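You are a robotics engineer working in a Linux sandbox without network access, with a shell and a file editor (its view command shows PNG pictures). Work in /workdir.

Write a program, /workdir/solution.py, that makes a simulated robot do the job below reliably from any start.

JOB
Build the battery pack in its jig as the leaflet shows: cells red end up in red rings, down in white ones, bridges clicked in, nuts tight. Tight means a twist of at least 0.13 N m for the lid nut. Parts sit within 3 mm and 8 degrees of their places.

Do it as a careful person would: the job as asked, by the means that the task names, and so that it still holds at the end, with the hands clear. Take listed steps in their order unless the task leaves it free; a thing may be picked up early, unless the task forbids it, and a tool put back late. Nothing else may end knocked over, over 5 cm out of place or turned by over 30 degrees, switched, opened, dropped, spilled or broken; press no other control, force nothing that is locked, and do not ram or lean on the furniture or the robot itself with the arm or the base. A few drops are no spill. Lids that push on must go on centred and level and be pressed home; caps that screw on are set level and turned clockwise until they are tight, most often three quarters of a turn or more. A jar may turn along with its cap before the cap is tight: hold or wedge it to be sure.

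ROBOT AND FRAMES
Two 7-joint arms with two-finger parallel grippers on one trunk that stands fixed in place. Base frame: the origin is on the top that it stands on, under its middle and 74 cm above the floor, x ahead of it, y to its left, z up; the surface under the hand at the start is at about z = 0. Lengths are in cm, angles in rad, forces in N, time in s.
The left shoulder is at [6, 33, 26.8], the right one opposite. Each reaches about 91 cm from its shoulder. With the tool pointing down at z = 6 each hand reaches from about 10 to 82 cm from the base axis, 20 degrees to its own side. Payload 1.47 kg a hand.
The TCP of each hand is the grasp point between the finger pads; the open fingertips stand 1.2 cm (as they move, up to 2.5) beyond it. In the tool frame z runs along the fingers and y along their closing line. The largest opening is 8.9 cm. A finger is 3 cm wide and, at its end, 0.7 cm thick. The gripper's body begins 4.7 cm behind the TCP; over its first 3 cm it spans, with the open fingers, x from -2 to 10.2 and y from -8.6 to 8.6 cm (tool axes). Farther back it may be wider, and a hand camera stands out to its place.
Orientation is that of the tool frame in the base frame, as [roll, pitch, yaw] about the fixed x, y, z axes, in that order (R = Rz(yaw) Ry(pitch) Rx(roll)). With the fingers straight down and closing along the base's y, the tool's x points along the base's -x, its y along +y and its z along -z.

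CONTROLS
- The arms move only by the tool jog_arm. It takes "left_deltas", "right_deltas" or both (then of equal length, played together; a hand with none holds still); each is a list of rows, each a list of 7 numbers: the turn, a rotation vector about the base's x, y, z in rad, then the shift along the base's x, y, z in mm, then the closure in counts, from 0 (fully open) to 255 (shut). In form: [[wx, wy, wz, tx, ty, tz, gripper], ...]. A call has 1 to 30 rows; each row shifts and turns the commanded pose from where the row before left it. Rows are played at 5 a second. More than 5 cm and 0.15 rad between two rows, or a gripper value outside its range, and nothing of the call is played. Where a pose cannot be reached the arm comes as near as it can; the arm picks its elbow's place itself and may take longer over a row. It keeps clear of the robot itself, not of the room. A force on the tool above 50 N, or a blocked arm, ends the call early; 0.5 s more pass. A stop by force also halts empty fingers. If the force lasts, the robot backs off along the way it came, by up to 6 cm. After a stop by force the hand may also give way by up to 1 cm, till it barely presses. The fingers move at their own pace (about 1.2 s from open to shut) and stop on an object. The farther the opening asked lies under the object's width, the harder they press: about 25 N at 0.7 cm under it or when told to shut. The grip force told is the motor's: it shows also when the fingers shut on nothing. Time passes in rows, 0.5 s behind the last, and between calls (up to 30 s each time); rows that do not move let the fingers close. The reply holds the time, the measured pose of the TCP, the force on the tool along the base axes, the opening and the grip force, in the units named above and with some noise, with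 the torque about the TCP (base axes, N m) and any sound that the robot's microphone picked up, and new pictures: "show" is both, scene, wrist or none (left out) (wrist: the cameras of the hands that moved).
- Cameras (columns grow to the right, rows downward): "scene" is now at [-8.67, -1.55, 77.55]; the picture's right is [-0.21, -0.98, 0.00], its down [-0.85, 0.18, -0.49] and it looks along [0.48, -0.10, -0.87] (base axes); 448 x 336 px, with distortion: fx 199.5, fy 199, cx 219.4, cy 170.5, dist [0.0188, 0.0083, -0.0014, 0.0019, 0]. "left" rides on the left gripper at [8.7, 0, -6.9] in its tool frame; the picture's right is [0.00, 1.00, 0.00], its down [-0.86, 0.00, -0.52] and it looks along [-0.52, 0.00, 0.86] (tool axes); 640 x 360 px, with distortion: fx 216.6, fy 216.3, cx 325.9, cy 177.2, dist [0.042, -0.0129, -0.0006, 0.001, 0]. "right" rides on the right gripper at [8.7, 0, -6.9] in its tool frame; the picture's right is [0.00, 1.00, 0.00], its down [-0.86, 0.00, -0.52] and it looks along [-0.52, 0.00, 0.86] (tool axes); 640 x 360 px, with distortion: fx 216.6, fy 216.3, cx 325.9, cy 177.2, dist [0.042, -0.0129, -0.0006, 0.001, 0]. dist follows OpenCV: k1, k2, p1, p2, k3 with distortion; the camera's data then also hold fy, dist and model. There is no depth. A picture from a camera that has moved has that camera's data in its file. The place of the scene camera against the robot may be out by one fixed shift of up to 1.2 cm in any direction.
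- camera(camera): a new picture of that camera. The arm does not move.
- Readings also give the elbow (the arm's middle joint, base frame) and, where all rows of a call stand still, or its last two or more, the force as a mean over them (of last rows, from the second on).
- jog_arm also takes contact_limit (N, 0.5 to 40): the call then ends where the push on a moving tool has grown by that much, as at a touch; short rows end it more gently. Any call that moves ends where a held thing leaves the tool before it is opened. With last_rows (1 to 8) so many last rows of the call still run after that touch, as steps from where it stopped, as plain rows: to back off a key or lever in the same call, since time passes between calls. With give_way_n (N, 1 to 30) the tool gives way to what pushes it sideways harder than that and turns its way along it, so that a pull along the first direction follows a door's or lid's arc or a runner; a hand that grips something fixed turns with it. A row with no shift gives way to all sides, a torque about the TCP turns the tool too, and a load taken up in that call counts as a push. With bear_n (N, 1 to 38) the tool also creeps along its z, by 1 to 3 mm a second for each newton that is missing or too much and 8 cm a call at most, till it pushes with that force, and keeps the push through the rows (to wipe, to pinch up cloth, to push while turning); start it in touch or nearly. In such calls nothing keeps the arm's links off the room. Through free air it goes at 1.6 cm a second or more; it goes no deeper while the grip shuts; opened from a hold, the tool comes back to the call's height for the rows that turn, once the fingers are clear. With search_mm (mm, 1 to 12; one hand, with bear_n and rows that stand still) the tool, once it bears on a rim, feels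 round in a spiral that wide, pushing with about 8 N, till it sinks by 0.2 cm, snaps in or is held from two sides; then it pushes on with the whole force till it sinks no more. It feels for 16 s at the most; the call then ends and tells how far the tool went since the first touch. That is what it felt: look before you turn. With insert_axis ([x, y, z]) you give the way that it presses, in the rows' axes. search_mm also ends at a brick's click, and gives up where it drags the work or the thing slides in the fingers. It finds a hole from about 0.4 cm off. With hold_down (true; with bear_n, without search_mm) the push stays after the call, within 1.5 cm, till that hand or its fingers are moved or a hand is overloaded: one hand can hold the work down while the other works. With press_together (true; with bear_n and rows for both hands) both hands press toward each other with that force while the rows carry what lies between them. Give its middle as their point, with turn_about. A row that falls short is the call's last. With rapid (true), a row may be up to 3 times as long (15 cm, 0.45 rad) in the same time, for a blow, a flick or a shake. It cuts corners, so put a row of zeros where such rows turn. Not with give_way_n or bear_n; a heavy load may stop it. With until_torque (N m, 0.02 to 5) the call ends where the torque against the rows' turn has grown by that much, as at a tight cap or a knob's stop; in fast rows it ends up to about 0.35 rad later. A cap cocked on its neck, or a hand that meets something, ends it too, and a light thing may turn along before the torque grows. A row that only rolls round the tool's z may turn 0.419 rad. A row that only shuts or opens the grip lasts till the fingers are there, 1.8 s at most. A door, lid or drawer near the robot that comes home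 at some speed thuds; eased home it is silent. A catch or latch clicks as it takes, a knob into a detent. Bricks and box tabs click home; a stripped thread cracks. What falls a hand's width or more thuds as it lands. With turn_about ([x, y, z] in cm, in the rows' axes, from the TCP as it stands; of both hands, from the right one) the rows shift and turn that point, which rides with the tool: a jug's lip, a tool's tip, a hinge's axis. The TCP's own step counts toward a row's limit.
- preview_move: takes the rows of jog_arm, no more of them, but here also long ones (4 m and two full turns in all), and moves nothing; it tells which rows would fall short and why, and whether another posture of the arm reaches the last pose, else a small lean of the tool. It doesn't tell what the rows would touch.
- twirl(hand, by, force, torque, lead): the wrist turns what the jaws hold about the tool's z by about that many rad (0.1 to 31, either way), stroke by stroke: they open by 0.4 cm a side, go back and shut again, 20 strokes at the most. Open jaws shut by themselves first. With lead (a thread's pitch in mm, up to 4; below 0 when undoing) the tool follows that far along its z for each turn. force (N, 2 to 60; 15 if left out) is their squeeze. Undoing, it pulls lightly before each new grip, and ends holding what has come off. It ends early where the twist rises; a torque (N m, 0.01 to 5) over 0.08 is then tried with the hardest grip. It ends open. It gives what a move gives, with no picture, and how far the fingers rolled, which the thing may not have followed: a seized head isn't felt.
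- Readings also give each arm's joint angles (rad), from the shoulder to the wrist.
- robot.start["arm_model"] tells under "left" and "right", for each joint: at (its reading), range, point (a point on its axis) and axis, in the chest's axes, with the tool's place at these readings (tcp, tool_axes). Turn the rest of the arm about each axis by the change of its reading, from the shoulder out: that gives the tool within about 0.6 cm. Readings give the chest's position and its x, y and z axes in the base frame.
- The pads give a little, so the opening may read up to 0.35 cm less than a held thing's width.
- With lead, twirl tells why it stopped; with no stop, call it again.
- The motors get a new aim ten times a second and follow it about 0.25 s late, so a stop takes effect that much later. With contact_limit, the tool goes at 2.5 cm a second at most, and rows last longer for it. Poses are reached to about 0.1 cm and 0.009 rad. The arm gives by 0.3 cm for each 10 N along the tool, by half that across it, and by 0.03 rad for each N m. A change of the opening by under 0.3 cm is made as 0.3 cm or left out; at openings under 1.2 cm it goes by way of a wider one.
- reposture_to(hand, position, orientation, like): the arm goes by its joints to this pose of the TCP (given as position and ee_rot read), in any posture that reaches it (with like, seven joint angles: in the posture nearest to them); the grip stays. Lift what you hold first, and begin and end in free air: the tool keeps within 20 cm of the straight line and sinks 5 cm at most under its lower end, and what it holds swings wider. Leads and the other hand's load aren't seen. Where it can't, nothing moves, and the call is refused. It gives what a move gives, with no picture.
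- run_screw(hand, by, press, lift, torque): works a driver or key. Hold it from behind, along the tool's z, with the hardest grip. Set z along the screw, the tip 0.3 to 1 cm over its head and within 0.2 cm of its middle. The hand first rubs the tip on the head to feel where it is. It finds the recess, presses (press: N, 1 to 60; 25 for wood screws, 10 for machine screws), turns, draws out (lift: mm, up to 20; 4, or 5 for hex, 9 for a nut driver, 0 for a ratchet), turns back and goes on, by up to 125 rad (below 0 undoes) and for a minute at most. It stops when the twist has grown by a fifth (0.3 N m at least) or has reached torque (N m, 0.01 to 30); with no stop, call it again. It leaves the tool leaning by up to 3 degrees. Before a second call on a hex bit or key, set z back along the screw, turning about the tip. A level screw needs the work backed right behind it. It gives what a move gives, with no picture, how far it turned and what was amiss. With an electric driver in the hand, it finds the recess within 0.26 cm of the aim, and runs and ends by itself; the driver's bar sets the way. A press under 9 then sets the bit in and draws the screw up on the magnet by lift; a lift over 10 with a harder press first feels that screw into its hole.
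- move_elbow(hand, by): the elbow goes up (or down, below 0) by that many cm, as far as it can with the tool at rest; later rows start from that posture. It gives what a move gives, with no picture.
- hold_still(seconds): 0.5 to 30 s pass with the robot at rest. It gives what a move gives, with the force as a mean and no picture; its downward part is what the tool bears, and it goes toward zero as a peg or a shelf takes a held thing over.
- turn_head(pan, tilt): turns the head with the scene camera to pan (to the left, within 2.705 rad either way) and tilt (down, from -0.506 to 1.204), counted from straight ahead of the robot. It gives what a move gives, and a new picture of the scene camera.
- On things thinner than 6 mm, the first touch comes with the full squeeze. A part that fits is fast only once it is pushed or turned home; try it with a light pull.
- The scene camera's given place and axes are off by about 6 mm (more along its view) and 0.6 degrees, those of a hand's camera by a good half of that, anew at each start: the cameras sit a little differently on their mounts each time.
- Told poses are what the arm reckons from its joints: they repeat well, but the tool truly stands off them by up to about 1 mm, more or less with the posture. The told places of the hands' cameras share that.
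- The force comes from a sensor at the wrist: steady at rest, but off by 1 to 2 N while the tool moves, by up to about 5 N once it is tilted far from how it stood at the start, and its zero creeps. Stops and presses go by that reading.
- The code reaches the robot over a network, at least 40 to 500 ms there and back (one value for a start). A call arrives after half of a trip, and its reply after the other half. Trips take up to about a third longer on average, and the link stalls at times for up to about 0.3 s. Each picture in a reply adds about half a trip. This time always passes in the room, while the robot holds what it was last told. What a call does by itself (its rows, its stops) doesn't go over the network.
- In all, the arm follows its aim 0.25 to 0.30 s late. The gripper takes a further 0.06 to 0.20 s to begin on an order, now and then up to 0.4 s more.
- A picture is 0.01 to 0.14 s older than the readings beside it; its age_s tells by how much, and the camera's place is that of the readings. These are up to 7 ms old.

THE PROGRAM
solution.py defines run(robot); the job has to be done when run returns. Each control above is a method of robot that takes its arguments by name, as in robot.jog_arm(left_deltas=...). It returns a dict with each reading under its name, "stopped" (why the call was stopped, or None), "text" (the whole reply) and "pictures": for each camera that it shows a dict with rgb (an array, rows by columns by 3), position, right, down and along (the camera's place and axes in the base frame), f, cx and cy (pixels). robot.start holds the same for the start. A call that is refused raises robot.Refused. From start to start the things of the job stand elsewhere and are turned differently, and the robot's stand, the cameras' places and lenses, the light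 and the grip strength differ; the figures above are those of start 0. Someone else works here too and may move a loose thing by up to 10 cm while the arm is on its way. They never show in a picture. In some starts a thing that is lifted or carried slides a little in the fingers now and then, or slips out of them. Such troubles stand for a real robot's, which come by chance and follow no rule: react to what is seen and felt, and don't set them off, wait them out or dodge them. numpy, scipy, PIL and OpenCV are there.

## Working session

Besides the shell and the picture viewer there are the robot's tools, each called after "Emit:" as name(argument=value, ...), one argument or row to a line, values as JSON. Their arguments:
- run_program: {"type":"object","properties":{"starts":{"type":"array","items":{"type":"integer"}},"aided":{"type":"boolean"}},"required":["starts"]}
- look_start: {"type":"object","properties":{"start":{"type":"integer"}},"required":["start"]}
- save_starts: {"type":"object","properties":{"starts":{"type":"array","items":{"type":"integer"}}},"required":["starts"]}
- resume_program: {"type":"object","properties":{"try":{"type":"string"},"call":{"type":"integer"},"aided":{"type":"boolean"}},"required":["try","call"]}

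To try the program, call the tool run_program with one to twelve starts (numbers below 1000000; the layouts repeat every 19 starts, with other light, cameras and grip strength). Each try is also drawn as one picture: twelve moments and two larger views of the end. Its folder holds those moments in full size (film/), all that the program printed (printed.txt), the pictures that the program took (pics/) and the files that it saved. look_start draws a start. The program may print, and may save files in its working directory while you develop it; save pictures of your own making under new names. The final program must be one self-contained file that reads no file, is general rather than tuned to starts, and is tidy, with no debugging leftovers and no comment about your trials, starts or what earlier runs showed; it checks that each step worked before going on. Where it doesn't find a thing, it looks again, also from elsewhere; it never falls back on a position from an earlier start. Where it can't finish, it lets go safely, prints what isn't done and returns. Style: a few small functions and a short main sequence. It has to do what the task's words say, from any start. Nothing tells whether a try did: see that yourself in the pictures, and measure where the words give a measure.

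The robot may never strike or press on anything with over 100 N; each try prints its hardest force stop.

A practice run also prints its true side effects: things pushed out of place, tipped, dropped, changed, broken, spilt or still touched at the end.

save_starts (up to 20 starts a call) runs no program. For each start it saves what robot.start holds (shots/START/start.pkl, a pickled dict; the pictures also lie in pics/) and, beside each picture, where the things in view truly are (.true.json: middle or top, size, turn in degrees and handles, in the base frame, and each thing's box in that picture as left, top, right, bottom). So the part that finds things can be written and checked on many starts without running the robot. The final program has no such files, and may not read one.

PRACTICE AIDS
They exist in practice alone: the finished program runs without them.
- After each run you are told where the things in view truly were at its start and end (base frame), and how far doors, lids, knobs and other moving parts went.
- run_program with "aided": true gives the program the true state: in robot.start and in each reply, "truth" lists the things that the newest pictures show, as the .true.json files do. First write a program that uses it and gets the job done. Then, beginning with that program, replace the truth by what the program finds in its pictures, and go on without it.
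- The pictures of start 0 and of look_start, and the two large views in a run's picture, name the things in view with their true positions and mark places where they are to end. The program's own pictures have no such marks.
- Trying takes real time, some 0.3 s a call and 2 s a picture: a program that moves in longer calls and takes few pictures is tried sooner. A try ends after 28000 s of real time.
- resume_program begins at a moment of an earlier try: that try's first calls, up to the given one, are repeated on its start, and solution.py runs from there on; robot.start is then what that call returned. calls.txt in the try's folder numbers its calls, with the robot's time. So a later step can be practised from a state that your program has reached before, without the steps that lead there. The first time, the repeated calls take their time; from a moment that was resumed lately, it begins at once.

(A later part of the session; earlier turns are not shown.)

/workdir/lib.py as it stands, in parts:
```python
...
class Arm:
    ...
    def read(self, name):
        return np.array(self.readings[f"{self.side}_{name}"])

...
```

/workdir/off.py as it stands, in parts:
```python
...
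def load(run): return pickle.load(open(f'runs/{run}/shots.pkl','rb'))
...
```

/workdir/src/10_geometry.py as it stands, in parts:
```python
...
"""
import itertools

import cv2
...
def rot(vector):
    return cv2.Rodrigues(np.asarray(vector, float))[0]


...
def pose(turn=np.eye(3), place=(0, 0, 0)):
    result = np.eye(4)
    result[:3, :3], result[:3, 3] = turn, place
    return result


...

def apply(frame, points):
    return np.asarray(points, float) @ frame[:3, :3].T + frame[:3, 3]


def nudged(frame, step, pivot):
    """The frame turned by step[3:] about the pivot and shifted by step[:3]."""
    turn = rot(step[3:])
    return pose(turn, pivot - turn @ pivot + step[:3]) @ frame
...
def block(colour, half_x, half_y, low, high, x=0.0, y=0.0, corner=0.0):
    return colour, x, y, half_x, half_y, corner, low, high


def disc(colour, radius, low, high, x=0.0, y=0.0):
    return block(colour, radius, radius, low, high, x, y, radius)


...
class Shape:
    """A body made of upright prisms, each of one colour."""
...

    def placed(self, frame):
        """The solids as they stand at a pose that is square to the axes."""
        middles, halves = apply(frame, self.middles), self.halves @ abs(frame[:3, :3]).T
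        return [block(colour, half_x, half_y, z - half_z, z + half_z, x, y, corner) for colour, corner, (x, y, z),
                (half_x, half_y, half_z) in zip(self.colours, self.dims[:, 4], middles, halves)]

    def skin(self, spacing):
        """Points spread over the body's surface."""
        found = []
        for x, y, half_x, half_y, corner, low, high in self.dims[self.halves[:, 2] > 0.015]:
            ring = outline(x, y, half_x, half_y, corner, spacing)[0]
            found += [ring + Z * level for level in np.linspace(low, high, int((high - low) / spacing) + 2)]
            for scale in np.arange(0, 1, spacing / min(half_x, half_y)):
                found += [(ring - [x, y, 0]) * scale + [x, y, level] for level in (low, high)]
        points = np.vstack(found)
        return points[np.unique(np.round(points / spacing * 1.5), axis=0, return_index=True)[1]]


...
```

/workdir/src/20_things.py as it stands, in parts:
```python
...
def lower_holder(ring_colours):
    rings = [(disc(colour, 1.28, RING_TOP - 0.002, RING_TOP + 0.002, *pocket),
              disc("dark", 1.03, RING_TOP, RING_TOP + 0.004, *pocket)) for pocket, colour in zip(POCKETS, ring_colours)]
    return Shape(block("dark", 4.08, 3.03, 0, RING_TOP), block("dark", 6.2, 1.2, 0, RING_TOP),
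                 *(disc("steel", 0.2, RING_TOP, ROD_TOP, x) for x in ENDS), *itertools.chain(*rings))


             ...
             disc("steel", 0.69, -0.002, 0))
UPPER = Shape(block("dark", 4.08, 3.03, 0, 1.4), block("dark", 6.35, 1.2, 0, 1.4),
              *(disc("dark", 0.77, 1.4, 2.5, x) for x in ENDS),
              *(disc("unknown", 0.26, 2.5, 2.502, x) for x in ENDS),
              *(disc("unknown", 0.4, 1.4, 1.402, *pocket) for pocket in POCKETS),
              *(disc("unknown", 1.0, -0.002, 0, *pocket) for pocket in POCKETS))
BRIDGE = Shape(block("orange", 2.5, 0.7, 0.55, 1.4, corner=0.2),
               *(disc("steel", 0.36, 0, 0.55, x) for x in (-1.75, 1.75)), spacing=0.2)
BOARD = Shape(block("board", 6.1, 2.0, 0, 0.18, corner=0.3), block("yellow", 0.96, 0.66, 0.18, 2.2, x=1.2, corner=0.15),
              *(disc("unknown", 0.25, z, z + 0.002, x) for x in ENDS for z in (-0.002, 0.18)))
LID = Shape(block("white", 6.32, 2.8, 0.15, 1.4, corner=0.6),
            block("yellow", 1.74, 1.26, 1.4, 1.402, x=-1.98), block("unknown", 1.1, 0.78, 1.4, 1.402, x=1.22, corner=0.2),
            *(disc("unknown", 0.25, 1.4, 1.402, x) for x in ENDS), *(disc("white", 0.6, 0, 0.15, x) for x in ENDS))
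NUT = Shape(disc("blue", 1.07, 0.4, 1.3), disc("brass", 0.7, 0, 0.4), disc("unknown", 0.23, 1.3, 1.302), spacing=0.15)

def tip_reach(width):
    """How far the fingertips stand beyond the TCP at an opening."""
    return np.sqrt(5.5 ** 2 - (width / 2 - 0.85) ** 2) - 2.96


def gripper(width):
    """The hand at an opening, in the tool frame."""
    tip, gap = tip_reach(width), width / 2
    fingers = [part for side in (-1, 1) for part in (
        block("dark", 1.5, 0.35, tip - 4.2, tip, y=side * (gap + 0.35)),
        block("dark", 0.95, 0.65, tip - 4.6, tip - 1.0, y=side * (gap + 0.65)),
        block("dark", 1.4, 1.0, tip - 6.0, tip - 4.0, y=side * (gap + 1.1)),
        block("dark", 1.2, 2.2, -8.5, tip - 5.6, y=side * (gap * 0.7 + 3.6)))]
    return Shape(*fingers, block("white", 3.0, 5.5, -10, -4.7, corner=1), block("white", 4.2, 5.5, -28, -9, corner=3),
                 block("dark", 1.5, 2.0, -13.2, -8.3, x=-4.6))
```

```bash
cd /workdir; cat truth_all.txt | cut -c1-170 | head -80; cat mos.py t2.py t4.py
```

```text
== start 0 [40.88, 21.7, 30.83] [37.59, -11.23, 32.42] [-3.141, 0.0, -3.14] [-3.142, 0.002, -3.14] [-0.208, 1.056] [0.0, 0.0, 26.81]
   battery assemb [33.5, -4.5, 1.1] [60.0, 24.0, 2.2] -90.0 0 [0.0, 2.2]
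   contact bridge [22.3, -10.8, 1.5] [1.4, 5.0, 1.4] -168.0 0 [0.8, 2.2]
   contact bridge [24.0, -33.0, 1.5] [1.4, 5.0, 1.4] -73.0 0 [0.8, 2.2]
   contact bridge [31.2, -14.6, 1.5] [1.4, 5.0, 1.4] -136.0 0 [0.8, 2.2]
   lid nut        [41.7, -7.1, 1.5] [2.2, 2.2, 1.3] -90.0 0 [0.8, 2.1]
   lid nut        [45.4, -4.5, 1.5] [2.2, 2.2, 1.3] -10.0 0 [0.8, 2.1]
   lower cell hol [33.5, -4.5, 6.1] [12.4, 6.1, 10.7] -90.0 0 [0.8, 11.5]
   pack cell      [25.2, 19.0, 4.1] [1.8, 1.8, 6.5] 61.0 0 [0.8, 7.3]
   pack cell      [27.3, 8.0, 4.1] [1.8, 1.8, 6.5] -90.0 180 [0.8, 7.3]
   pack cell      [27.3, 12.5, 4.1] [1.8, 1.8, 6.5] -90.0 0 [0.8, 7.3]
   pack cell      [32.8, 8.0, 4.1] [1.8, 1.8, 6.5] -90.0 180 [0.8, 7.3]
   pack cell      [32.8, 12.5, 4.1] [1.8, 1.8, 6.5] -90.0 0 [0.8, 7.3]
   pack cell      [32.8, 17.0, 4.1] [1.8, 1.8, 6.5] -90.0 180 [0.8, 7.3]
   pack lid       [43.9, -20.8, 1.5] [12.6, 5.6, 1.4] -101.0 0 [0.8, 2.2]
   protection boa [32.3, -31.1, 2.3] [12.2, 4.0, 2.2] 76.0 6 [0.5, 4.2]
   upper cell hol [39.0, 10.4, 2.1] [12.8, 6.1, 2.5] 84.0 0 [0.8, 3.3]
== start 1 [43.06, 16.97, 27.37] [43.21, -16.63, 29.6] [-3.141, 0.0, 3.142] [-3.141, 0.0, 3.142] [-0.415, 0.998] [0.01, -0.01, 26.8]
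   battery pack l [60.4, -14.7, 13.3] [42.0, 19.3, 26.5] -87.0 0 [0.0, 26.5]
   contact bridge [7.5, -14.4, 0.7] [1.4, 5.0, 1.4] -129.0 0 [0.0, 1.4]
   contact bridge [23.5, -17.4, 1.5] [1.4, 5.0, 1.4] 42.0 0 [0.8, 2.2]
   contact bridge [29.1, -35.0, 1.5] [1.4, 5.0, 1.4] -28.0 0 [0.8, 2.2]
   lid nut        [42.9, -6.2, 1.5] [2.2, 2.2, 1.3] 158.0 0 [0.8, 2.1]
   lid nut        [44.2, -15.9, 1.5] [2.2, 2.2, 1.3] 116.0 0 [0.8, 2.1]
   lower cell hol [33.5, -9.5, 6.1] [12.4, 6.1, 10.7] -90.0 0 [0.8, 11.5]
   pack cell      [22.2, 15.3, 4.1] [1.8, 1.8, 6.5] 105.0 0 [0.8, 7.3]
   pack cell      [27.3, 3.0, 4.1] [1.8, 1.8, 6.5] -90.0 180 [0.8, 7.3]
   pack cell      [27.3, 7.5, 4.1] [1.8, 1.8, 6.5] -90.0 0 [0.8, 7.3]
   pack cell      [32.8, 3.0, 4.1] [1.8, 1.8, 6.5] -90.0 180 [0.8, 7.3]
   pack cell      [32.8, 7.5, 4.1] [1.8, 1.8, 6.5] -90.0 0 [0.8, 7.3]
   pack cell      [32.8, 12.0, 4.1] [1.8, 1.8, 6.5] -90.0 180 [0.8, 7.3]
   pack lid       [42.1, -33.9, 1.5] [12.6, 5.6, 1.4] -96.0 0 [0.8, 2.2]
   protection boa [34.3, -26.5, 2.9] [12.2, 4.0, 2.2] -90.0 0 [1.8, 4.0]
   upper cell hol [43.7, 16.8, 2.1] [12.8, 6.1, 2.5] -175.0 0 [0.8, 3.3]
== start 2 [40.75, 21.92, 28.22] [37.64, -10.71, 30.37] [-3.142, 0.0, -3.141] [3.141, 0.0, 3.142] [-0.058, 1.063] [0.02, -0.0, 26.77]
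   battery pack l [55.8, -6.2, 13.3] [42.0, 19.3, 26.5] -97.0 0 [0.0, 26.5]
   contact bridge [8.8, -13.7, 0.7] [1.4, 5.0, 1.4] 134.0 0 [0.0, 1.4]
   contact bridge [19.9, -22.8, 1.5] [1.4, 5.0, 1.4] -166.0 0 [0.8, 2.2]
   contact bridge [24.4, -37.0, 1.5] [1.4, 5.0, 1.4] 77.0 0 [0.8, 2.2]
   lid nut        [34.6, -1.2, 1.5] [2.2, 2.2, 1.3] -77.0 0 [0.8, 2.1]
   lid nut        [35.1, -16.2, 1.5] [2.2, 2.2, 1.3] -151.0 0 [0.8, 2.1]
   lower cell hol [28.5, -9.5, 6.1] [12.4, 6.1, 10.7] -90.0 0 [0.8, 11.5]
   pack cell      [19.0, 24.9, 0.9] [1.8, 1.8, 6.5] 0.0 90 [-0.4, 2.2]
   pack cell      [22.3, 3.0, 4.1] [1.8, 1.8, 6.5] -90.0 180 [0.8, 7.3]
   pack cell      [22.3, 7.5, 4.1] [1.8, 1.8, 6.5] -90.0 0 [0.8, 7.3]
   pack cell      [27.8, 3.0, 4.1] [1.8, 1.8, 6.5] -90.0 180 [0.8, 7.3]
   pack cell      [27.8, 7.5, 4.1] [1.8, 1.8, 6.5] -90.0 0 [0.8, 7.3]
   pack cell      [27.8, 12.0, 4.1] [1.8, 1.8, 6.5] -90.0 180 [0.8, 7.3]
   pack lid       [36.5, -26.5, 1.5] [12.6, 5.6, 1.4] -90.0 0 [0.8, 2.2]
   protection boa [29.5, -38.3, 1.9] [12.2, 4.0, 2.2] 93.0 0 [0.8, 3.0]
   upper cell hol [37.4, 18.3, 2.1] [12.8, 6.1, 2.5] -98.0 0 [0.8, 3.3]
== start 3 [40.66, 22.09, 25.45] [44.55, -12.55, 27.91] [-3.142, 0.0, 3.141] [3.141, 0.0, 3.141] [-0.101, 1.154] [-0.01, 0.02, 26.82]
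   battery pack l [54.5, -1.7, 13.3] [42.0, 19.3, 26.5] -85.0 0 [0.0, 26.5]
   contact bridge [17.4, -11.5, 1.3] [1.4, 5.0, 1.4] -87.0 9 [0.2, 2.4]
   contact bridge [21.8, -29.3, 1.5] [1.4, 5.0, 1.4] -16.0 0 [0.8, 2.2]
   contact bridge [22.4, -1.5, 1.5] [1.4, 5.0, 1.4] 27.0 0 [0.8, 2.2]
   lid nut        [34.3, -2.7, 1.5] [2.2, 2.2, 1.3] 159.0 0 [0.8, 2.1]
   lid nut        [38.1, -11.2, 1.5] [2.2, 2.2, 1.3] -26.0 0 [0.8, 2.1]
   lower cell hol [28.5, -4.5, 6.1] [12.4, 6.1, 10.7] -90.0 0 [0.8, 11.5]
   pack cell      [11.5, 19.0, 0.9] [1.8, 1.8, 6.5] 89.0 90 [-0.3, 2.1]
   pack cell      [22.3, 8.0, 4.1] [1.8, 1.8, 6.5] -90.0 180 [0.8, 7.3]
   pack cell      [22.3, 12.5, 4.1] [1.8, 1.8, 6.5] -90.0 0 [0.8, 7.3]
   pack cell      [27.8, 8.0, 4.1] [1.8, 1.8, 6.5] -90.0 180 [0.8, 7.3]
   pack cell      [27.8, 12.5, 4.1] [1.8, 1.8, 6.5] -90.0 0 [0.8, 7.3]
   pack cell      [27.8, 17.0, 4.1] [1.8, 1.8, 6.5] -90.0 180 [0.8, 7.3]
   pack lid       [36.5, -30.9, 1.4] [12.6, 5.6, 1.4] -91.0 1 [0.5, 2.2]
   protection boa [29.0, -20.2, 2.5] [12.2, 4.0, 2.2] 15.0 18 [0.8, 4.2]
   upper cell hol [33.8, 16.3, 2.1] [12.8, 6.1, 2.5] 87.0 0 [0.8, 3.3]
== start 4 [36.51, 44.49, 31.62] [38.97, 3.89, 34.93] [3.141, 0.0, 3.142] [3.141, 0.0, 3.141] [0.269, 1.126] [-0.0, -0.01, 26.78]
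   battery pack l [57.3, 3.8, 13.3] [42.0, 19.3, 26.5] -88.0 0 [0.0, 26.5]
   contact bridge [15.7, -19.3, 1.2] [1.4, 5.0, 1.4] 122.0 13 [-0.1, 2.4]
   contact bridge [16.0, -4.0, 1.2] [1.4, 5.0, 1.4] -138.0 36 [-0.3, 2.7]
   contact bridge [19.6, 2.9, 1.5] [1.4, 5.0, 1.4] 178.0 0 [0.8, 2.2]
   lid nut        [34.8, -0.7, 1.5] [2.2, 2.2, 1.3] 75.0 0 [0.8, 2.1]
   lid nut        [34.9, 8.4, 1.5] [2.2, 2.2, 1.3] 149.0 0 [0.8, 2.1]
   lower cell hol [28.5, 5.5, 6.1] [12.4, 6.1, 10.7] -90.0 0 [0.8, 11.5]
   pack cell      [21.8, 30.5, 4.1] [1.8, 1.8, 6.5] -81.0 0 [0.8, 7.3]
   pack cell      [22.3, 18.0, 4.1] [1.8, 1.8, 6.5] -90.0 180 [0.8, 7.3]
   pack cell      [22.3, 22.5, 4.1] [1.8, 1.8, 6.5] -90.0 0 [0.8, 7.3]
   pack cell      [27.8, 18.0, 4.1] [1.8, 1.8, 6.5] -90.0 180 [0.8, 7.3]
#!/usr/bin/env python3
"""mos.py out cols scale [crop=x0,y0,x1,y1] [rot] files..."""
import sys,cv2,numpy as np,os
out,cols,sc=sys.argv[1],int(sys.argv[2]),float(sys.argv[3])
a=sys.argv[4:];crop=None;rot=False
if a[0].startswith('crop='): crop=[int(v) for v in a[0][5:].split(',')];a=a[1:]
if a[0]=='rot': rot=True;a=a[1:]
ims=[]
for f in a:
    c=crop
    if '@' in f: f,c=f.split('@');c=[int(v) for v in c.split(',')]
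    im=cv2.imread(f)
    if c: im=im[c[1]:c[3],c[0]:c[2]]
    if rot: im=im[::-1,::-1]
    im=cv2.resize(im,None,fx=sc,fy=sc,interpolation=cv2.INTER_CUBIC if sc>=1 else cv2.INTER_AREA)
    cv2.putText(im,os.path.basename(f)[:-4],(3,12),0,0.45,(0,255,255),1)
    ims.append(im)
h=max(i.shape[0] for i in ims);w=max(i.shape[1] for i in ims)
ims=[np.pad(i,((0,h-i.shape[0]),(0,w-i.shape[1]),(0,0))) for i in ims]
while len(ims)%cols: ims.append(np.zeros_like(ims[0]))
cv2.imwrite(out,np.vstack([np.hstack(ims[i:i+cols]) for i in range(0,len(ims),cols)]))
import pickle,numpy as np,cv2
def top(pic,x0,x1,y0,y1,s,z=0):
    X,Y=np.meshgrid(np.arange(x1,x0,-1/s),np.arange(y1,y0,-1/s),indexing='ij')
    P=np.stack([X,Y,X*0+z],-1)-pic['position']; c=P@np.array([pic['right'],pic['down'],pic['along']]).T
    x,y=c[...,0]/c[...,2],c[...,1]/c[...,2]; r=x*x+y*y; k=pic['dist']; d=1+k[0]*r+k[1]*r*r
    u=pic['f']*(x*d+2*k[2]*x*y+k[3]*(r+2*x*x))+pic['cx']; v=pic['fy']*(y*d+k[2]*(r+2*y*y)+2*k[3]*x*y)+pic['cy']
    u[(c[...,2]<0)|(r>4)]=-1
    return cv2.remap(pic['rgb'][:,:,::-1],u.astype('f4'),v.astype('f4'),cv2.INTER_CUBIC)
if __name__=='__main__':
    o=[]
    for s in (0,1,5,9):
        im=top(pickle.load(open(f'shots/{s}/start.pkl','rb'))['pictures']['scene'],-20,80,-90,70,4).copy()
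        for y in range(-90,70,10): cv2.line(im,((70-y)*4,0),((70-y)*4,8),(0,255,255)); cv2.putText(im,str(y),((70-y)*4-8,20),0,.35,(0,255,255))
        for x in range(-20,80,10): cv2.line(im,(0,(80-x)*4),(8,(80-x)*4),(0,255,255)); cv2.putText(im,str(x),(10,(80-x)*4+3),0,.35,(0,255,255))
        o.append(im)
    cv2.imwrite('v/a.png',np.vstack([np.hstack(o[:2]),np.hstack(o[2:])]))
from off import *
from scipy.optimize import least_squares
S=load('004_start4')
# offline bundle adjustment with SIFT for a reference mount
def ba(idx):
    V=[View(S[i]['pic']) for i in idx]
    sift=cv2.SIFT_create(contrastThreshold=0.015); F=[]
    for v in V:
        g=np.mgrid[-12:12:.05,-30:30:.05].transpose(1,2,0); P=np.dstack([g[...,0]+28.5,g[...,1]+5.5,g[...,0]*0+.8]); px=v.project(P)
        im=cv2.cvtColor(np.clip(v.colour_at(px)*138,0,255).astype('u1'),cv2.COLOR_RGB2GRAY); m=v.shows(px,5).astype('u1')
        k,d=sift.detectAndCompute(im,m); xy=np.array([p.pt for p in k]); W=np.c_[xy[:,1]*.05-12+28.5,xy[:,0]*.05-30+5.5,xy[:,0]*0+.8]
        F.append((W,v.project(W),d))
    M=[]
    for a in range(len(V)):
        for b in range(a):
            for m in cv2.BFMatcher(crossCheck=True).match(F[a][2],F[b][2]):
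                if norm(F[a][0][m.queryIdx]-F[b][0][m.trainIdx])<1.5 and m.distance<220: M.append((a,b,F[a][1][m.queryIdx],F[b][1][m.trainIdx]))
    A=np.array([m[0] for m in M]);B=np.array([m[1] for m in M]);pa=np.array([m[2] for m in M]);pb=np.array([m[3] for m in M])
    def res(x):
        mt=pose(rot(x[3:6]),x[:3]); o=np.zeros((2,len(M),2))
        for i,v in enumerate(V):
            v.camera=v.told@mt
            for k,(I,p) in enumerate(((A,pa),(B,pb))):
                if (I==i).any(): r=v.rays(p[I==i]); o[k,I==i]=(v.camera[:3,3]+r*((x[6]-v.camera[2,3])/r[:,2:]))[:,:2]
        return (o[0]-o[1]).ravel()
    r=least_squares(res,[0,0,0,0,0,0,.8],loss='cauchy',f_scale=.3); r=least_squares(res,r.x,loss='cauchy',f_scale=.05)
    print(len(M),r.x,np.median(abs(r.fun))); return r.x
mounts={'left':ba(range(8)),'right':ba(range(8,16))}
pickle.dump(mounts,open('m4.pkl','wb'))
x=mounts['right']; mt=pose(rot(x[3:6]),x[:3]); o=[]
v=View(S[9]['pic'],mt)
g=np.mgrid[5:-5:-1/60,8:-8:-1/60].transpose(1,2,0)
im=np.clip(v.colour_at(v.project(np.dstack([g[...,0]+28.5,g[...,1]+5.5,g[...,0]*0+2.3])))*138,0,255).astype('u1')[:,:,::-1].copy()
for i in range(17): cv2.line(im,(i*60,0),(i*60,600),(0,255,0) if i==8 else (255,255,0),1)
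for i in range(11): cv2.line(im,(0,i*60),(960,i*60),(0,255,0) if i==5 else (255,255,0),1)
cv2.imwrite('v/a.png',im)
```

```bash
cd /workdir; python3 mos.py v/a.png 2 1.5 start0/pics/000_scene.png start0/pics/000_right.png start0/pics/000_left.png runs/004_start4/pics/000_scene.png 2>&1; ls runs/004_start4 | head -50; ls shots/0 shots/0/pics
```

```text
calls.txt
film
film.png
pics
printed.txt
s00_cal.png
s01_cal.png
s02_cal.png
s03_cal.png
s04_cal.png
s05_cal.png
s06_cal.png
s07_cal.png
s08_cal.png
s09_cal.png
s10_cal.png
s11_cal.png
s12_cal.png
s13_cal.png
s14_cal.png
s15_cal.png
s16_x.png
s17_board_pre.png
s18_board_hand.png
s19_board_0.png
s20_board_1.png
s21_board_2.png
s22_board_3.png
s23_lid_pre.png
s24_lid_hand.png
s25_lid_0.png
s26_lid_1.png
s27_lid_2.png
s28_lid_3.png
s29_nut_pre.png
s30_nut_hand.png
s31_nut_0.png
s32_nut_1.png
s33_nut_2.png
s34_nut_3.png
s35_bridge_pre.png
s36_bridge_hand.png
s37_bridge_0.png
s38_bridge_1.png
s39_bridge_2.png
s40_bridge_3.png
shots.pkl
solution.py
shots/0:
pics
start.pkl

shots/0/pics:
000_left.json
000_left.png
000_left.true.json
000_right.json
000_right.png
000_right.true.json
000_scene.json
000_scene.png
000_scene.true.json
```

View /workdir/v/a.png

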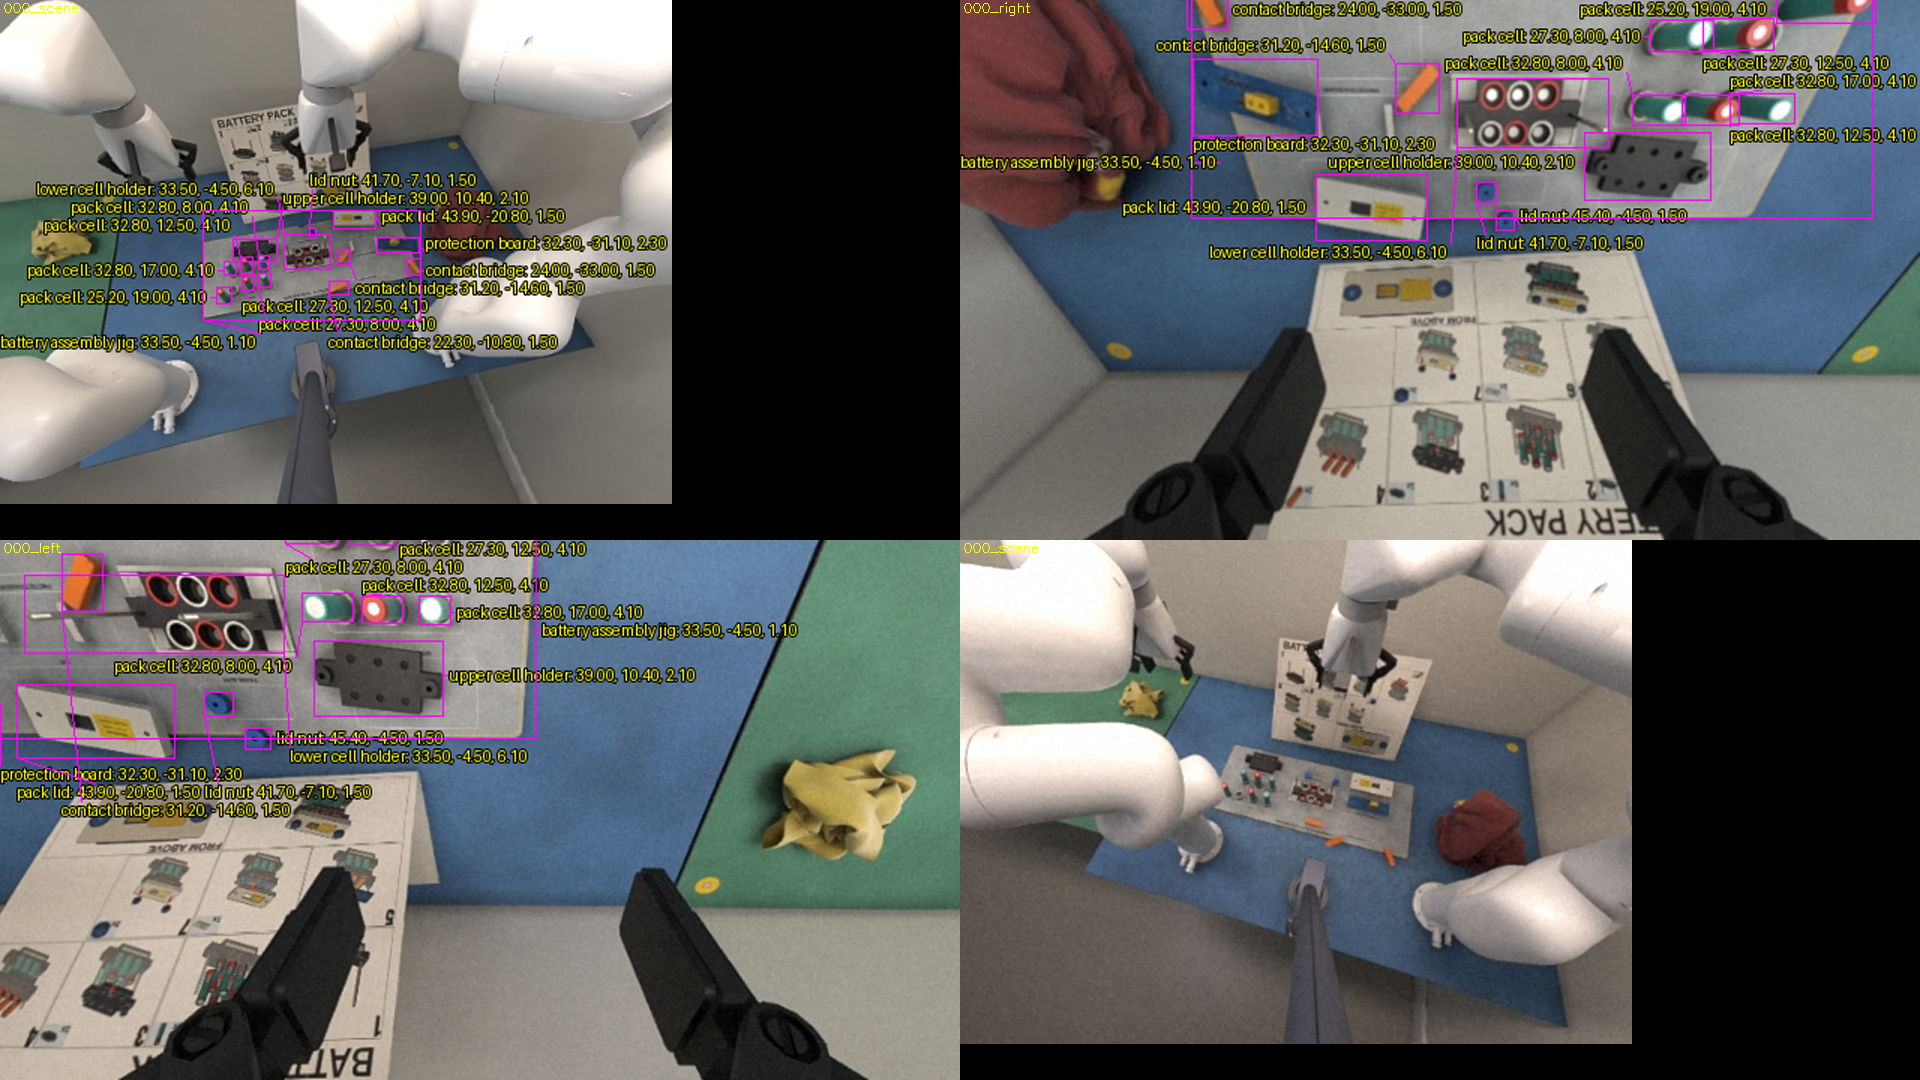

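```bash
cd /workdir; python3 mos.py v/b.png 3 0.8 rot runs/004_start4/s0[0-7]*.png runs/004_start4/s09*.png; python3 - <<'E'
import re
cur=None
for l in open('truth_all.txt'):
    if l.startswith('=='): print(); print(l[:60].strip()); continue
    n=l[3:17].strip(); v=eval('['+re.sub(r'\] ',"],",l[18:].strip()).replace(' [',',[').replace(',,',',').replace('.0 0',".0,0").replace(' ',',').replace(',,',',')+']')
    if n.startswith('battery'): continue
    if n.startswith('lower'): L=v[0]
    if n.startswith('pack cell') and v[2]==-90 and v[3] in(0,180): continue
    print(f"{n[:5]}({v[0][0]:.0f},{v[0][1]:.0f}"+(f",t{v[3]}" if v[3] else '')+')',end=' ')
E
```

```text
== start 0 [40.88, 21.7, 30.83] [37.59, -11.23, 32.42] [-3.1
conta(22,-11) conta(24,-33) conta(31,-15) lid n(42,-7) lid n(45,-4) lower(34,-4) pack (25,19) pack (44,-21) prote(32,-31,t6) upper(39,10) 
== start 1 [43.06, 16.97, 27.37] [43.21, -16.63, 29.6] [-3.1
conta(8,-14) conta(24,-17) conta(29,-35) lid n(43,-6) lid n(44,-16) lower(34,-10) pack (22,15) pack (42,-34) prote(34,-26) upper(44,17) 
== start 2 [40.75, 21.92, 28.22] [37.64, -10.71, 30.37] [-3.
conta(9,-14) conta(20,-23) conta(24,-37) lid n(35,-1) lid n(35,-16) lower(28,-10) pack (19,25,t90) pack (36,-26) prote(30,-38) upper(37,18) 
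== start 3 [40.66, 22.09, 25.45] [44.55, -12.55, 27.91] [-3.
conta(17,-12,t9) conta(22,-29) conta(22,-2) lid n(34,-3) lid n(38,-11) lower(28,-4) pack (12,19,t90) pack (36,-31,t1) prote(29,-20,t18) upper(34,16) 
== start 4 [36.51, 44.49, 31.62] [38.97, 3.89, 34.93] [3.141
conta(16,-19,t13) conta(16,-4,t36) conta(20,3) lid n(35,-1) lid n(35,8) lower(28,6) pack (22,30) pack (36,-12) prote(29,-12) upper(36,24) 
== start 5 [42.62, 18.07, 26.52] [36.95, -12.96, 33.07] [-3.
conta(24,-17) conta(24,-11) conta(26,-22) lid n(42,-15) lid n(44,-5) lower(34,-10) pack (24,12) pack (43,-26) prote(34,-26) upper(38,21,t10) 
== start 6 [38.03, 9.34, 33.11] [35.58, -16.44, 33.29] [-3.1
conta(15,-19) conta(24,-16) conta(24,-10) lid n(40,-21) lid n(42,-14) lower(34,-10) pack (20,12) pack (42,-35,t1) prote(34,-26) upper(44,6) 
== start 7 [43.53, 47.04, 27.09] [46.27, 0.46, 33.27] [-3.13
conta(16,7) conta(22,-21,t15) conta(26,-12) lid n(42,3) lid n(47,3) lower(34,6) pack (23,33) pack (44,-9) prote(34,-12) upper(40,32) 
== start 8 [43.77, 14.99, 27.34] [42.55, -18.2, 25.45] [3.14
conta(17,-19) conta(20,-42) conta(21,-30) lid n(34,-9) lid n(35,-15) lower(28,-14) pack (19,10) pack (39,-38) prote(29,-32) upper(35,14) 
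== start 9 [34.29, 18.97, 35.68] [44.53, -12.57, 26.9] [3.14
conta(1,-20) conta(20,-10) conta(23,-3) lid n(35,-6) lid n(41,-7,t45) lower(28,-4) pack (8,18) pack (38,-26) prote(27,-24,t16) upper(39,13) 
== start 10 [39.02, 24.75, 32.3] [38.81, -4.98, 35.68] [3.14
conta(7,-20) conta(18,-26,t9) conta(20,-5) lid n(37,-7) lid n(37,-2) lower(28,-4) pack (21,24) pack (38,-24) prote(28,-24) upper(38,23) 
== start 11 [37.28, 27.45, 35.48] [54.0, -7.07, 27.17] [-3.1
conta(19,-20,t6) conta(24,-15) conta(26,3) lid n(39,-7) lid n(42,7) lower(34,0) pack (12,20) pack (42,-16) prote(34,-16) upper(42,23) 
== start 12 [37.33, 11.88, 31.94] [34.91, -17.78, 33.32] [-3
conta(7,-8) conta(20,-37) conta(20,-14) lid n(37,-26) lid n(38,-20) lower(28,-10) pack (22,18) pack (38,-35) prote(29,-26) upper(37,9) 
== start 13 [40.62, 22.19, 29.22] [42.7, -17.94, 27.39] [-3.
conta(18,-8) conta(19,-16) conta(19,-31) lid n(37,-12) lid n(37,-7) lower(28,-10) pack (18,17) pack (37,-26) prote(28,-37) upper(37,11) 
== start 14 [37.43, 27.23, 31.97] [37.76, -10.42, 33.98] [-3
conta(27,-4) conta(27,-20) conta(28,-25) lid n(42,-7) lid n(45,-2) lower(34,-4) pack (23,15) pack (36,-33) prote(34,-22) upper(40,18) 
== start 15 [43.77, 15.06, 25.59] [42.03, -19.38, 28.74] [-3
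conta(15,-15) conta(24,-37) conta(30,-26) lid n(39,-13) lid n(46,-10,t38) lower(34,-10) pack (25,16) pack (35,7) pack (44,-31) prote(33,-39) upper(41,18) 
== start 16 [40.46, 36.74, 28.77] [38.99, 3.63, 30.73] [-3.1
conta(15,-14,t90) conta(19,-20) conta(26,-7) lid n(37,3) lid n(40,8) lower(28,6) pack (20,27) pack (36,-12) prote(29,-17,t8) upper(16,11,t7) 
== start 17 [41.23, 21.01, 31.23] [41.9, -19.66, 30.06] [3.1
conta(19,-30,t180) conta(25,-11) conta(28,-32) lid n(40,-4) lid n(41,-18) lower(34,-10) pack (14,10) pack (43,-32) prote(34,-26) upper(41,13) 
== start 18 [36.14, 28.93, 32.1] [46.22, -2.49, 30.26] [-3.1
conta(14,-14) conta(20,-0,t90) conta(22,-24,t13) lid n(43,-5) lid n(43,3) lower(34,0) pack (26,30) pack (42,-16) prote(34,-16) upper(42,15) 
```

View /workdir/v/b.png

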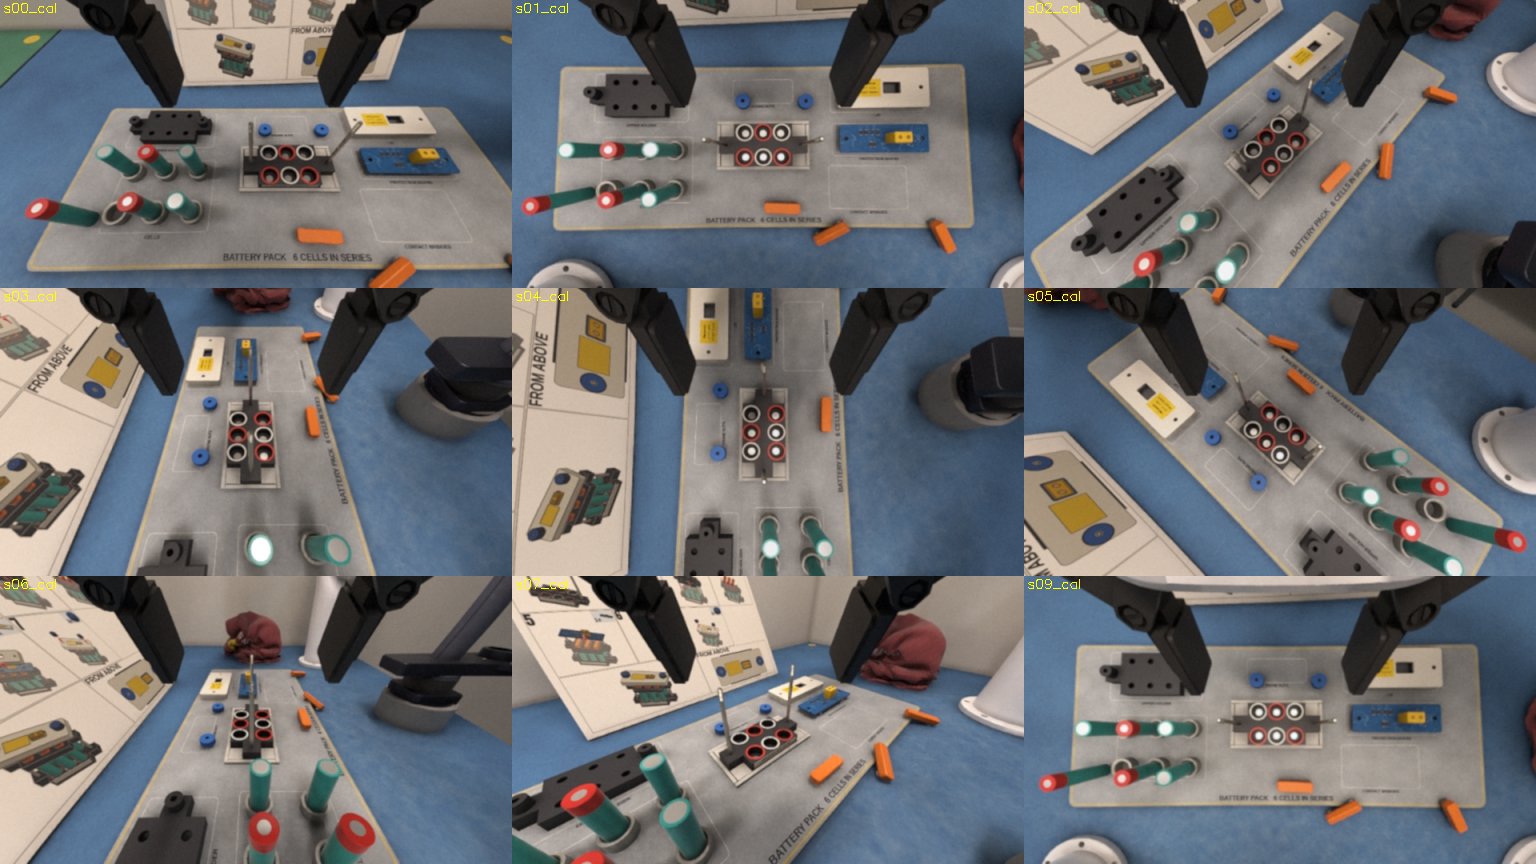

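```bash
cd /workdir; sed -n 1,60p runs/004_start4/solution.py | cut -c1-200; python3 -c "
import pickle,numpy as np
np.set_printoptions(precision=3,suppress=True)
print(pickle.load(open('m4.pkl','rb')))
s=pickle.load(open('shots/0/start.pkl','rb')); print(s.keys()); print(s['arm_model']['right'])"
```

```text
import sys; sys.path.insert(0,'/workdir')
from xlib import *
def tip(w): return 2.54-5.5+np.sqrt(5.5**2-(w/2-.85)**2)
def cnt(w): return (1-w/8.89)*253.3
def run(robot):
    st = [robot.start]
    L, R = Arm(robot, 'left', st), Arm(robot, 'right', st)
    R.go([30,-20,30],DOWN)
    C=[28.5,5.5,3]
    def calib(A):
        for yaw,pit,d in ((0,0.0,23),(0,0.5,24),(-0.8,0.2,24),(-1.57,0,23),(-1.57,0.5,24),(-2.4,0.3,24),(-1.57,-0.4,27),(0,-0.4,27)):
            A.look(C,Rz(yaw)@Ry(pit)@DOWN,d,'cal'); print(A.side,yaw,pit,A.q)
    calib(L)
    L.go([25,35,30],DOWN)
    calib(R)
    R.go([25,-8,25],DOWN)
    log=[]
    for i in range(25):
        R.rows([[0,0,0,0.2,0,0,0]]); log.append(R.p)
    for i in range(25):
        R.rows([[0,0,0,-0.2,0,0,0]]); log.append(R.p)
    print(np.array(log).T)
    log=[]
    for i in range(20):
        R.rows([[0,0.002,0,0,0,0,0]]); log.append(Rot.from_matrix(R.R@DOWN.T).as_rotvec())
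    print(np.array(log).T)
    Rl=Rz(-np.pi/2)@Ry(-1.0)@DOWN
    def show(name,p,yaw,w,ztip):
        Rg=Rz(yaw)@DOWN
        R.g=cnt(min(w+2,8.8))
        R.go([p[0],p[1],20],Rg,quiet=True)
        R.go([p[0],p[1],8],Rg,quiet=True)
        R.snap(name+'_pre')
        R.go([p[0],p[1],ztip+tip(w)],Rg,v=10)
        p0=R.p
        R.grip(255); print(name,'w',R.w,R.st[0]['right_gripper_force'])
        R.go([p[0],p[1],22],Rg,quiet=True)
        R.snap(name+'_hand')
        for k,(yw,tl) in enumerate(((0,0),(-np.pi/2,0),(-np.pi/2,0.7),(-np.pi/2,1.4))):
            Rt=Rx(tl)@Rz(yw)@DOWN
            c=np.array([25,-8,27.])
            R.go(c-Rt[:,2]*2.3,Rt,quiet=True)
            if k==0: L.look(c+[0,0,1.5],Rl,16 if w<3 else 19,name+'_0')
            else:
                R.rows([[0]*6+[255]]); L.snap(f'{name}_{k}')
        R.go([25,-8,27],DOWN,quiet=True)
        R.go([p[0],p[1],22],Rg,quiet=True)
        R.go(p0+[0,0,1],Rg,quiet=True)
        R.go(p0,Rg,v=3,contact_limit=5,quiet=True)
        R.grip(cnt(min(w+2,8.8)))
        R.go([p[0],p[1],22],Rg,quiet=True)
    L.look([25,-8,28.5],Rl,19,'x')
    show('board',[29.3,-11.5],-np.pi/2,4.0,1.5)
    show('lid',[36.5,-11.5],-np.pi/2,5.6,1.1)
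    L.go([25,20,37])
    show('nut',[34.8,-0.7],-np.pi,2.2,1.3)
    L.go([25,40,37])
    show('bridge',[19.6,2.9],-np.pi/2,1.4,1.4)
{'left': array([ 0.045, -0.206,  0.231,  0.001, -0.001,  0.003,  0.687]), 'right': array([ 0.118,  0.372,  0.304, -0.001,  0.004,  0.   ,  0.837])}
dict_keys(['stopped', 'text', 'clock', 'left_position', 'left_ee_rot', 'left_ft_force', 'left_moment', 'left_gripper_width', 'left_gripper_force', 'left_joint angles', 'left_elbow', 'right_position', 'right_ee_rot', 'right_ft_force', 'right_moment', 'right_gripper_width', 'right_gripper_force', 'right_joint angles', 'right_elbow', 'chest position', 'chest axes', 'head pan, tilt', 'pictures', 'arm_model'])
{'at': [0.83409, -0.33266, -0.19321, 2.0937, -0.0644, 1.37375, -2.47854], 'range': [[-3.05433, 3.05433], [-2.02458, 2.05949], [-3.05433, 3.05433], [-0.05236, 3.15905], [-3.05433, 3.05433], [-1.65806, 3.10669], [-3.05433, 3.05433]], 'point': [[6.0, -33.0, 0.0], [6.0, -33.0, 0.0], [-0.43, -40.09, 27.7], [3.59, -37.16, 29.38], [31.55, -15.92, 30.31], [31.55, -15.92, 30.31], [37.54, -11.24, 20.62]], 'axis': [[0.0, 0.0, 1.0], [-0.7407, 0.6718, 0.0], [-0.2193, -0.2419, 0.9452], [-0.605, 0.7938, 0.0627], [0.7727, 0.6043, -0.1945], [-0.6161, 0.7877, -0.0005], [0.0013, 0.0004, -1.0]], 'slides': [False, False, False, False, False, False, False], 'tcp': [37.56, -11.23, 5.64], 'tool_axes': [[-1.0, -0.0007, -0.0013], [-0.0007, 1.0, 0.0004], [0.0013, 0.0004, -1.0]]}
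```

```bash
cd /workdir
python3 - <<'E'
import re
s=open('src/10_geometry.py').read()
s=s.replace('''    def placed(self, frame):''','''    def distance(self, points):
        """How far the nearest of the points stays from the body; below zero if it is inside."""
        beyond = abs(points[:, None].astype("f4") - self.middles.astype("f4")) - self.halves.astype("f4")
        corner = self.dims[:, 4].astype("f4")
        x, y = beyond[..., 0] + corner, beyond[..., 1] + corner
        sideways = np.hypot(np.maximum(x, 0), np.maximum(y, 0)) + np.minimum(np.maximum(x, y), 0) - corner
        return float(np.maximum(sideways, beyond[..., 2]).min(initial=9.0))

    def placed(self, frame):''')
s=s.replace('''def apply(frame, points):
    return np.asarray(points, float) @ frame[:3, :3].T + frame[:3, 3]
''','''def apply(frame, points):
    return np.asarray(points, float) @ frame[:3, :3].T + frame[:3, 3]


def spin(yaw):
    return pose(rot(Z * yaw))
''')
s=s.replace("import itertools\n","import functools\nimport itertools\n")
s=s.replace('''    def skin(self, spacing):''','''    @functools.cache
    def skin(self, spacing):''')
open('src/10_geometry.py','w').write(s)
s=open('src/20_things.py').read()
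s=s.replace('disc("dark", 1.03,','disc("dark", 0.96,').replace('4.08, 3.03','4.1, 3.0').replace('block("dark", 6.35, 1.2, 0, 1.4)','block("dark", 6.2, 1.2, 0, 1.4)')
s=s.replace('disc("unknown", 0.26, 2.5','disc("unknown", 0.24, 2.5').replace('disc("unknown", 0.4, 1.4','disc("unknown", 0.37, 1.4')
s=s.replace('6.32, 2.8,','6.33, 2.81,').replace('x=-1.98','x=-2.0').replace('0.96, 0.66, 0.18','1.0, 0.69, 0.18').replace('"orange", 2.5, 0.7, 0.55','"orange", 2.48, 0.7, 0.58').replace('0.36, 0, 0.55','0.36, 0, 0.58')
s=s.replace('1.07, 0.4, 1.3), disc("brass", 0.7, 0, 0.4), disc("unknown", 0.23, 1.3, 1.302)','1.08, 0.45, 1.29), disc("brass", 0.7, 0, 0.45), disc("unknown", 0.23, 1.29, 1.292)')
i=s.index('def gripper')
s=s[:i]+'''@functools.cache
def gripper(width):
    """The hand at an opening, in the tool frame."""
    tip, gap = tip_reach(width), width / 2
    fingers = [part for side in (-1, 1) for part in (
        block("dark", 1.5, 0.35, tip - 4.2, tip, y=side * (gap + 0.35)),
        block("dark", 0.95, 0.62, tip - 4.6, tip - 1.0, y=side * (gap + 0.62)),
        block("dark", 1.4, 1.0, tip - 6.0, tip - 4.0, y=side * (gap + 1.1)),
        block("dark", 1.2, 2.2, -8.5, tip - 5.6, y=side * (gap * 0.7 + 3.6)))]
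    return Shape(*fingers, block("white", 3.0, 5.5, -10, -4.7, corner=1), block("white", 4.2, 5.5, -28, -9, corner=3),
                 block("dark", 1.5, 2.0, -13.2, -8.3, x=-4.6), block("dark", 3.0, 1.5, -12, -7.5, x=5.5),
                 block("dark", 1.5, 2.6, -10, -5.5, x=8.8))
'''
open('src/20_things.py','w').write(s)
E
python3 mos.py v/a.png 3 1 runs/004_start4/s16*.png runs/004_start4/s19*.png runs/004_start4/s20*.png runs/004_start4/s31*.png runs/004_start4/s32*.png runs/004_start4/s33*.png; ls runs/010_start14/film
```

```text
00_267s.png
01_299s.png
02_315s.png
03_356s.png
04_375s.png
05_419s.png
06_441s.png
07_494s.png
08_521s.png
09_649s.png
10_731s.png
11_790s.png
```

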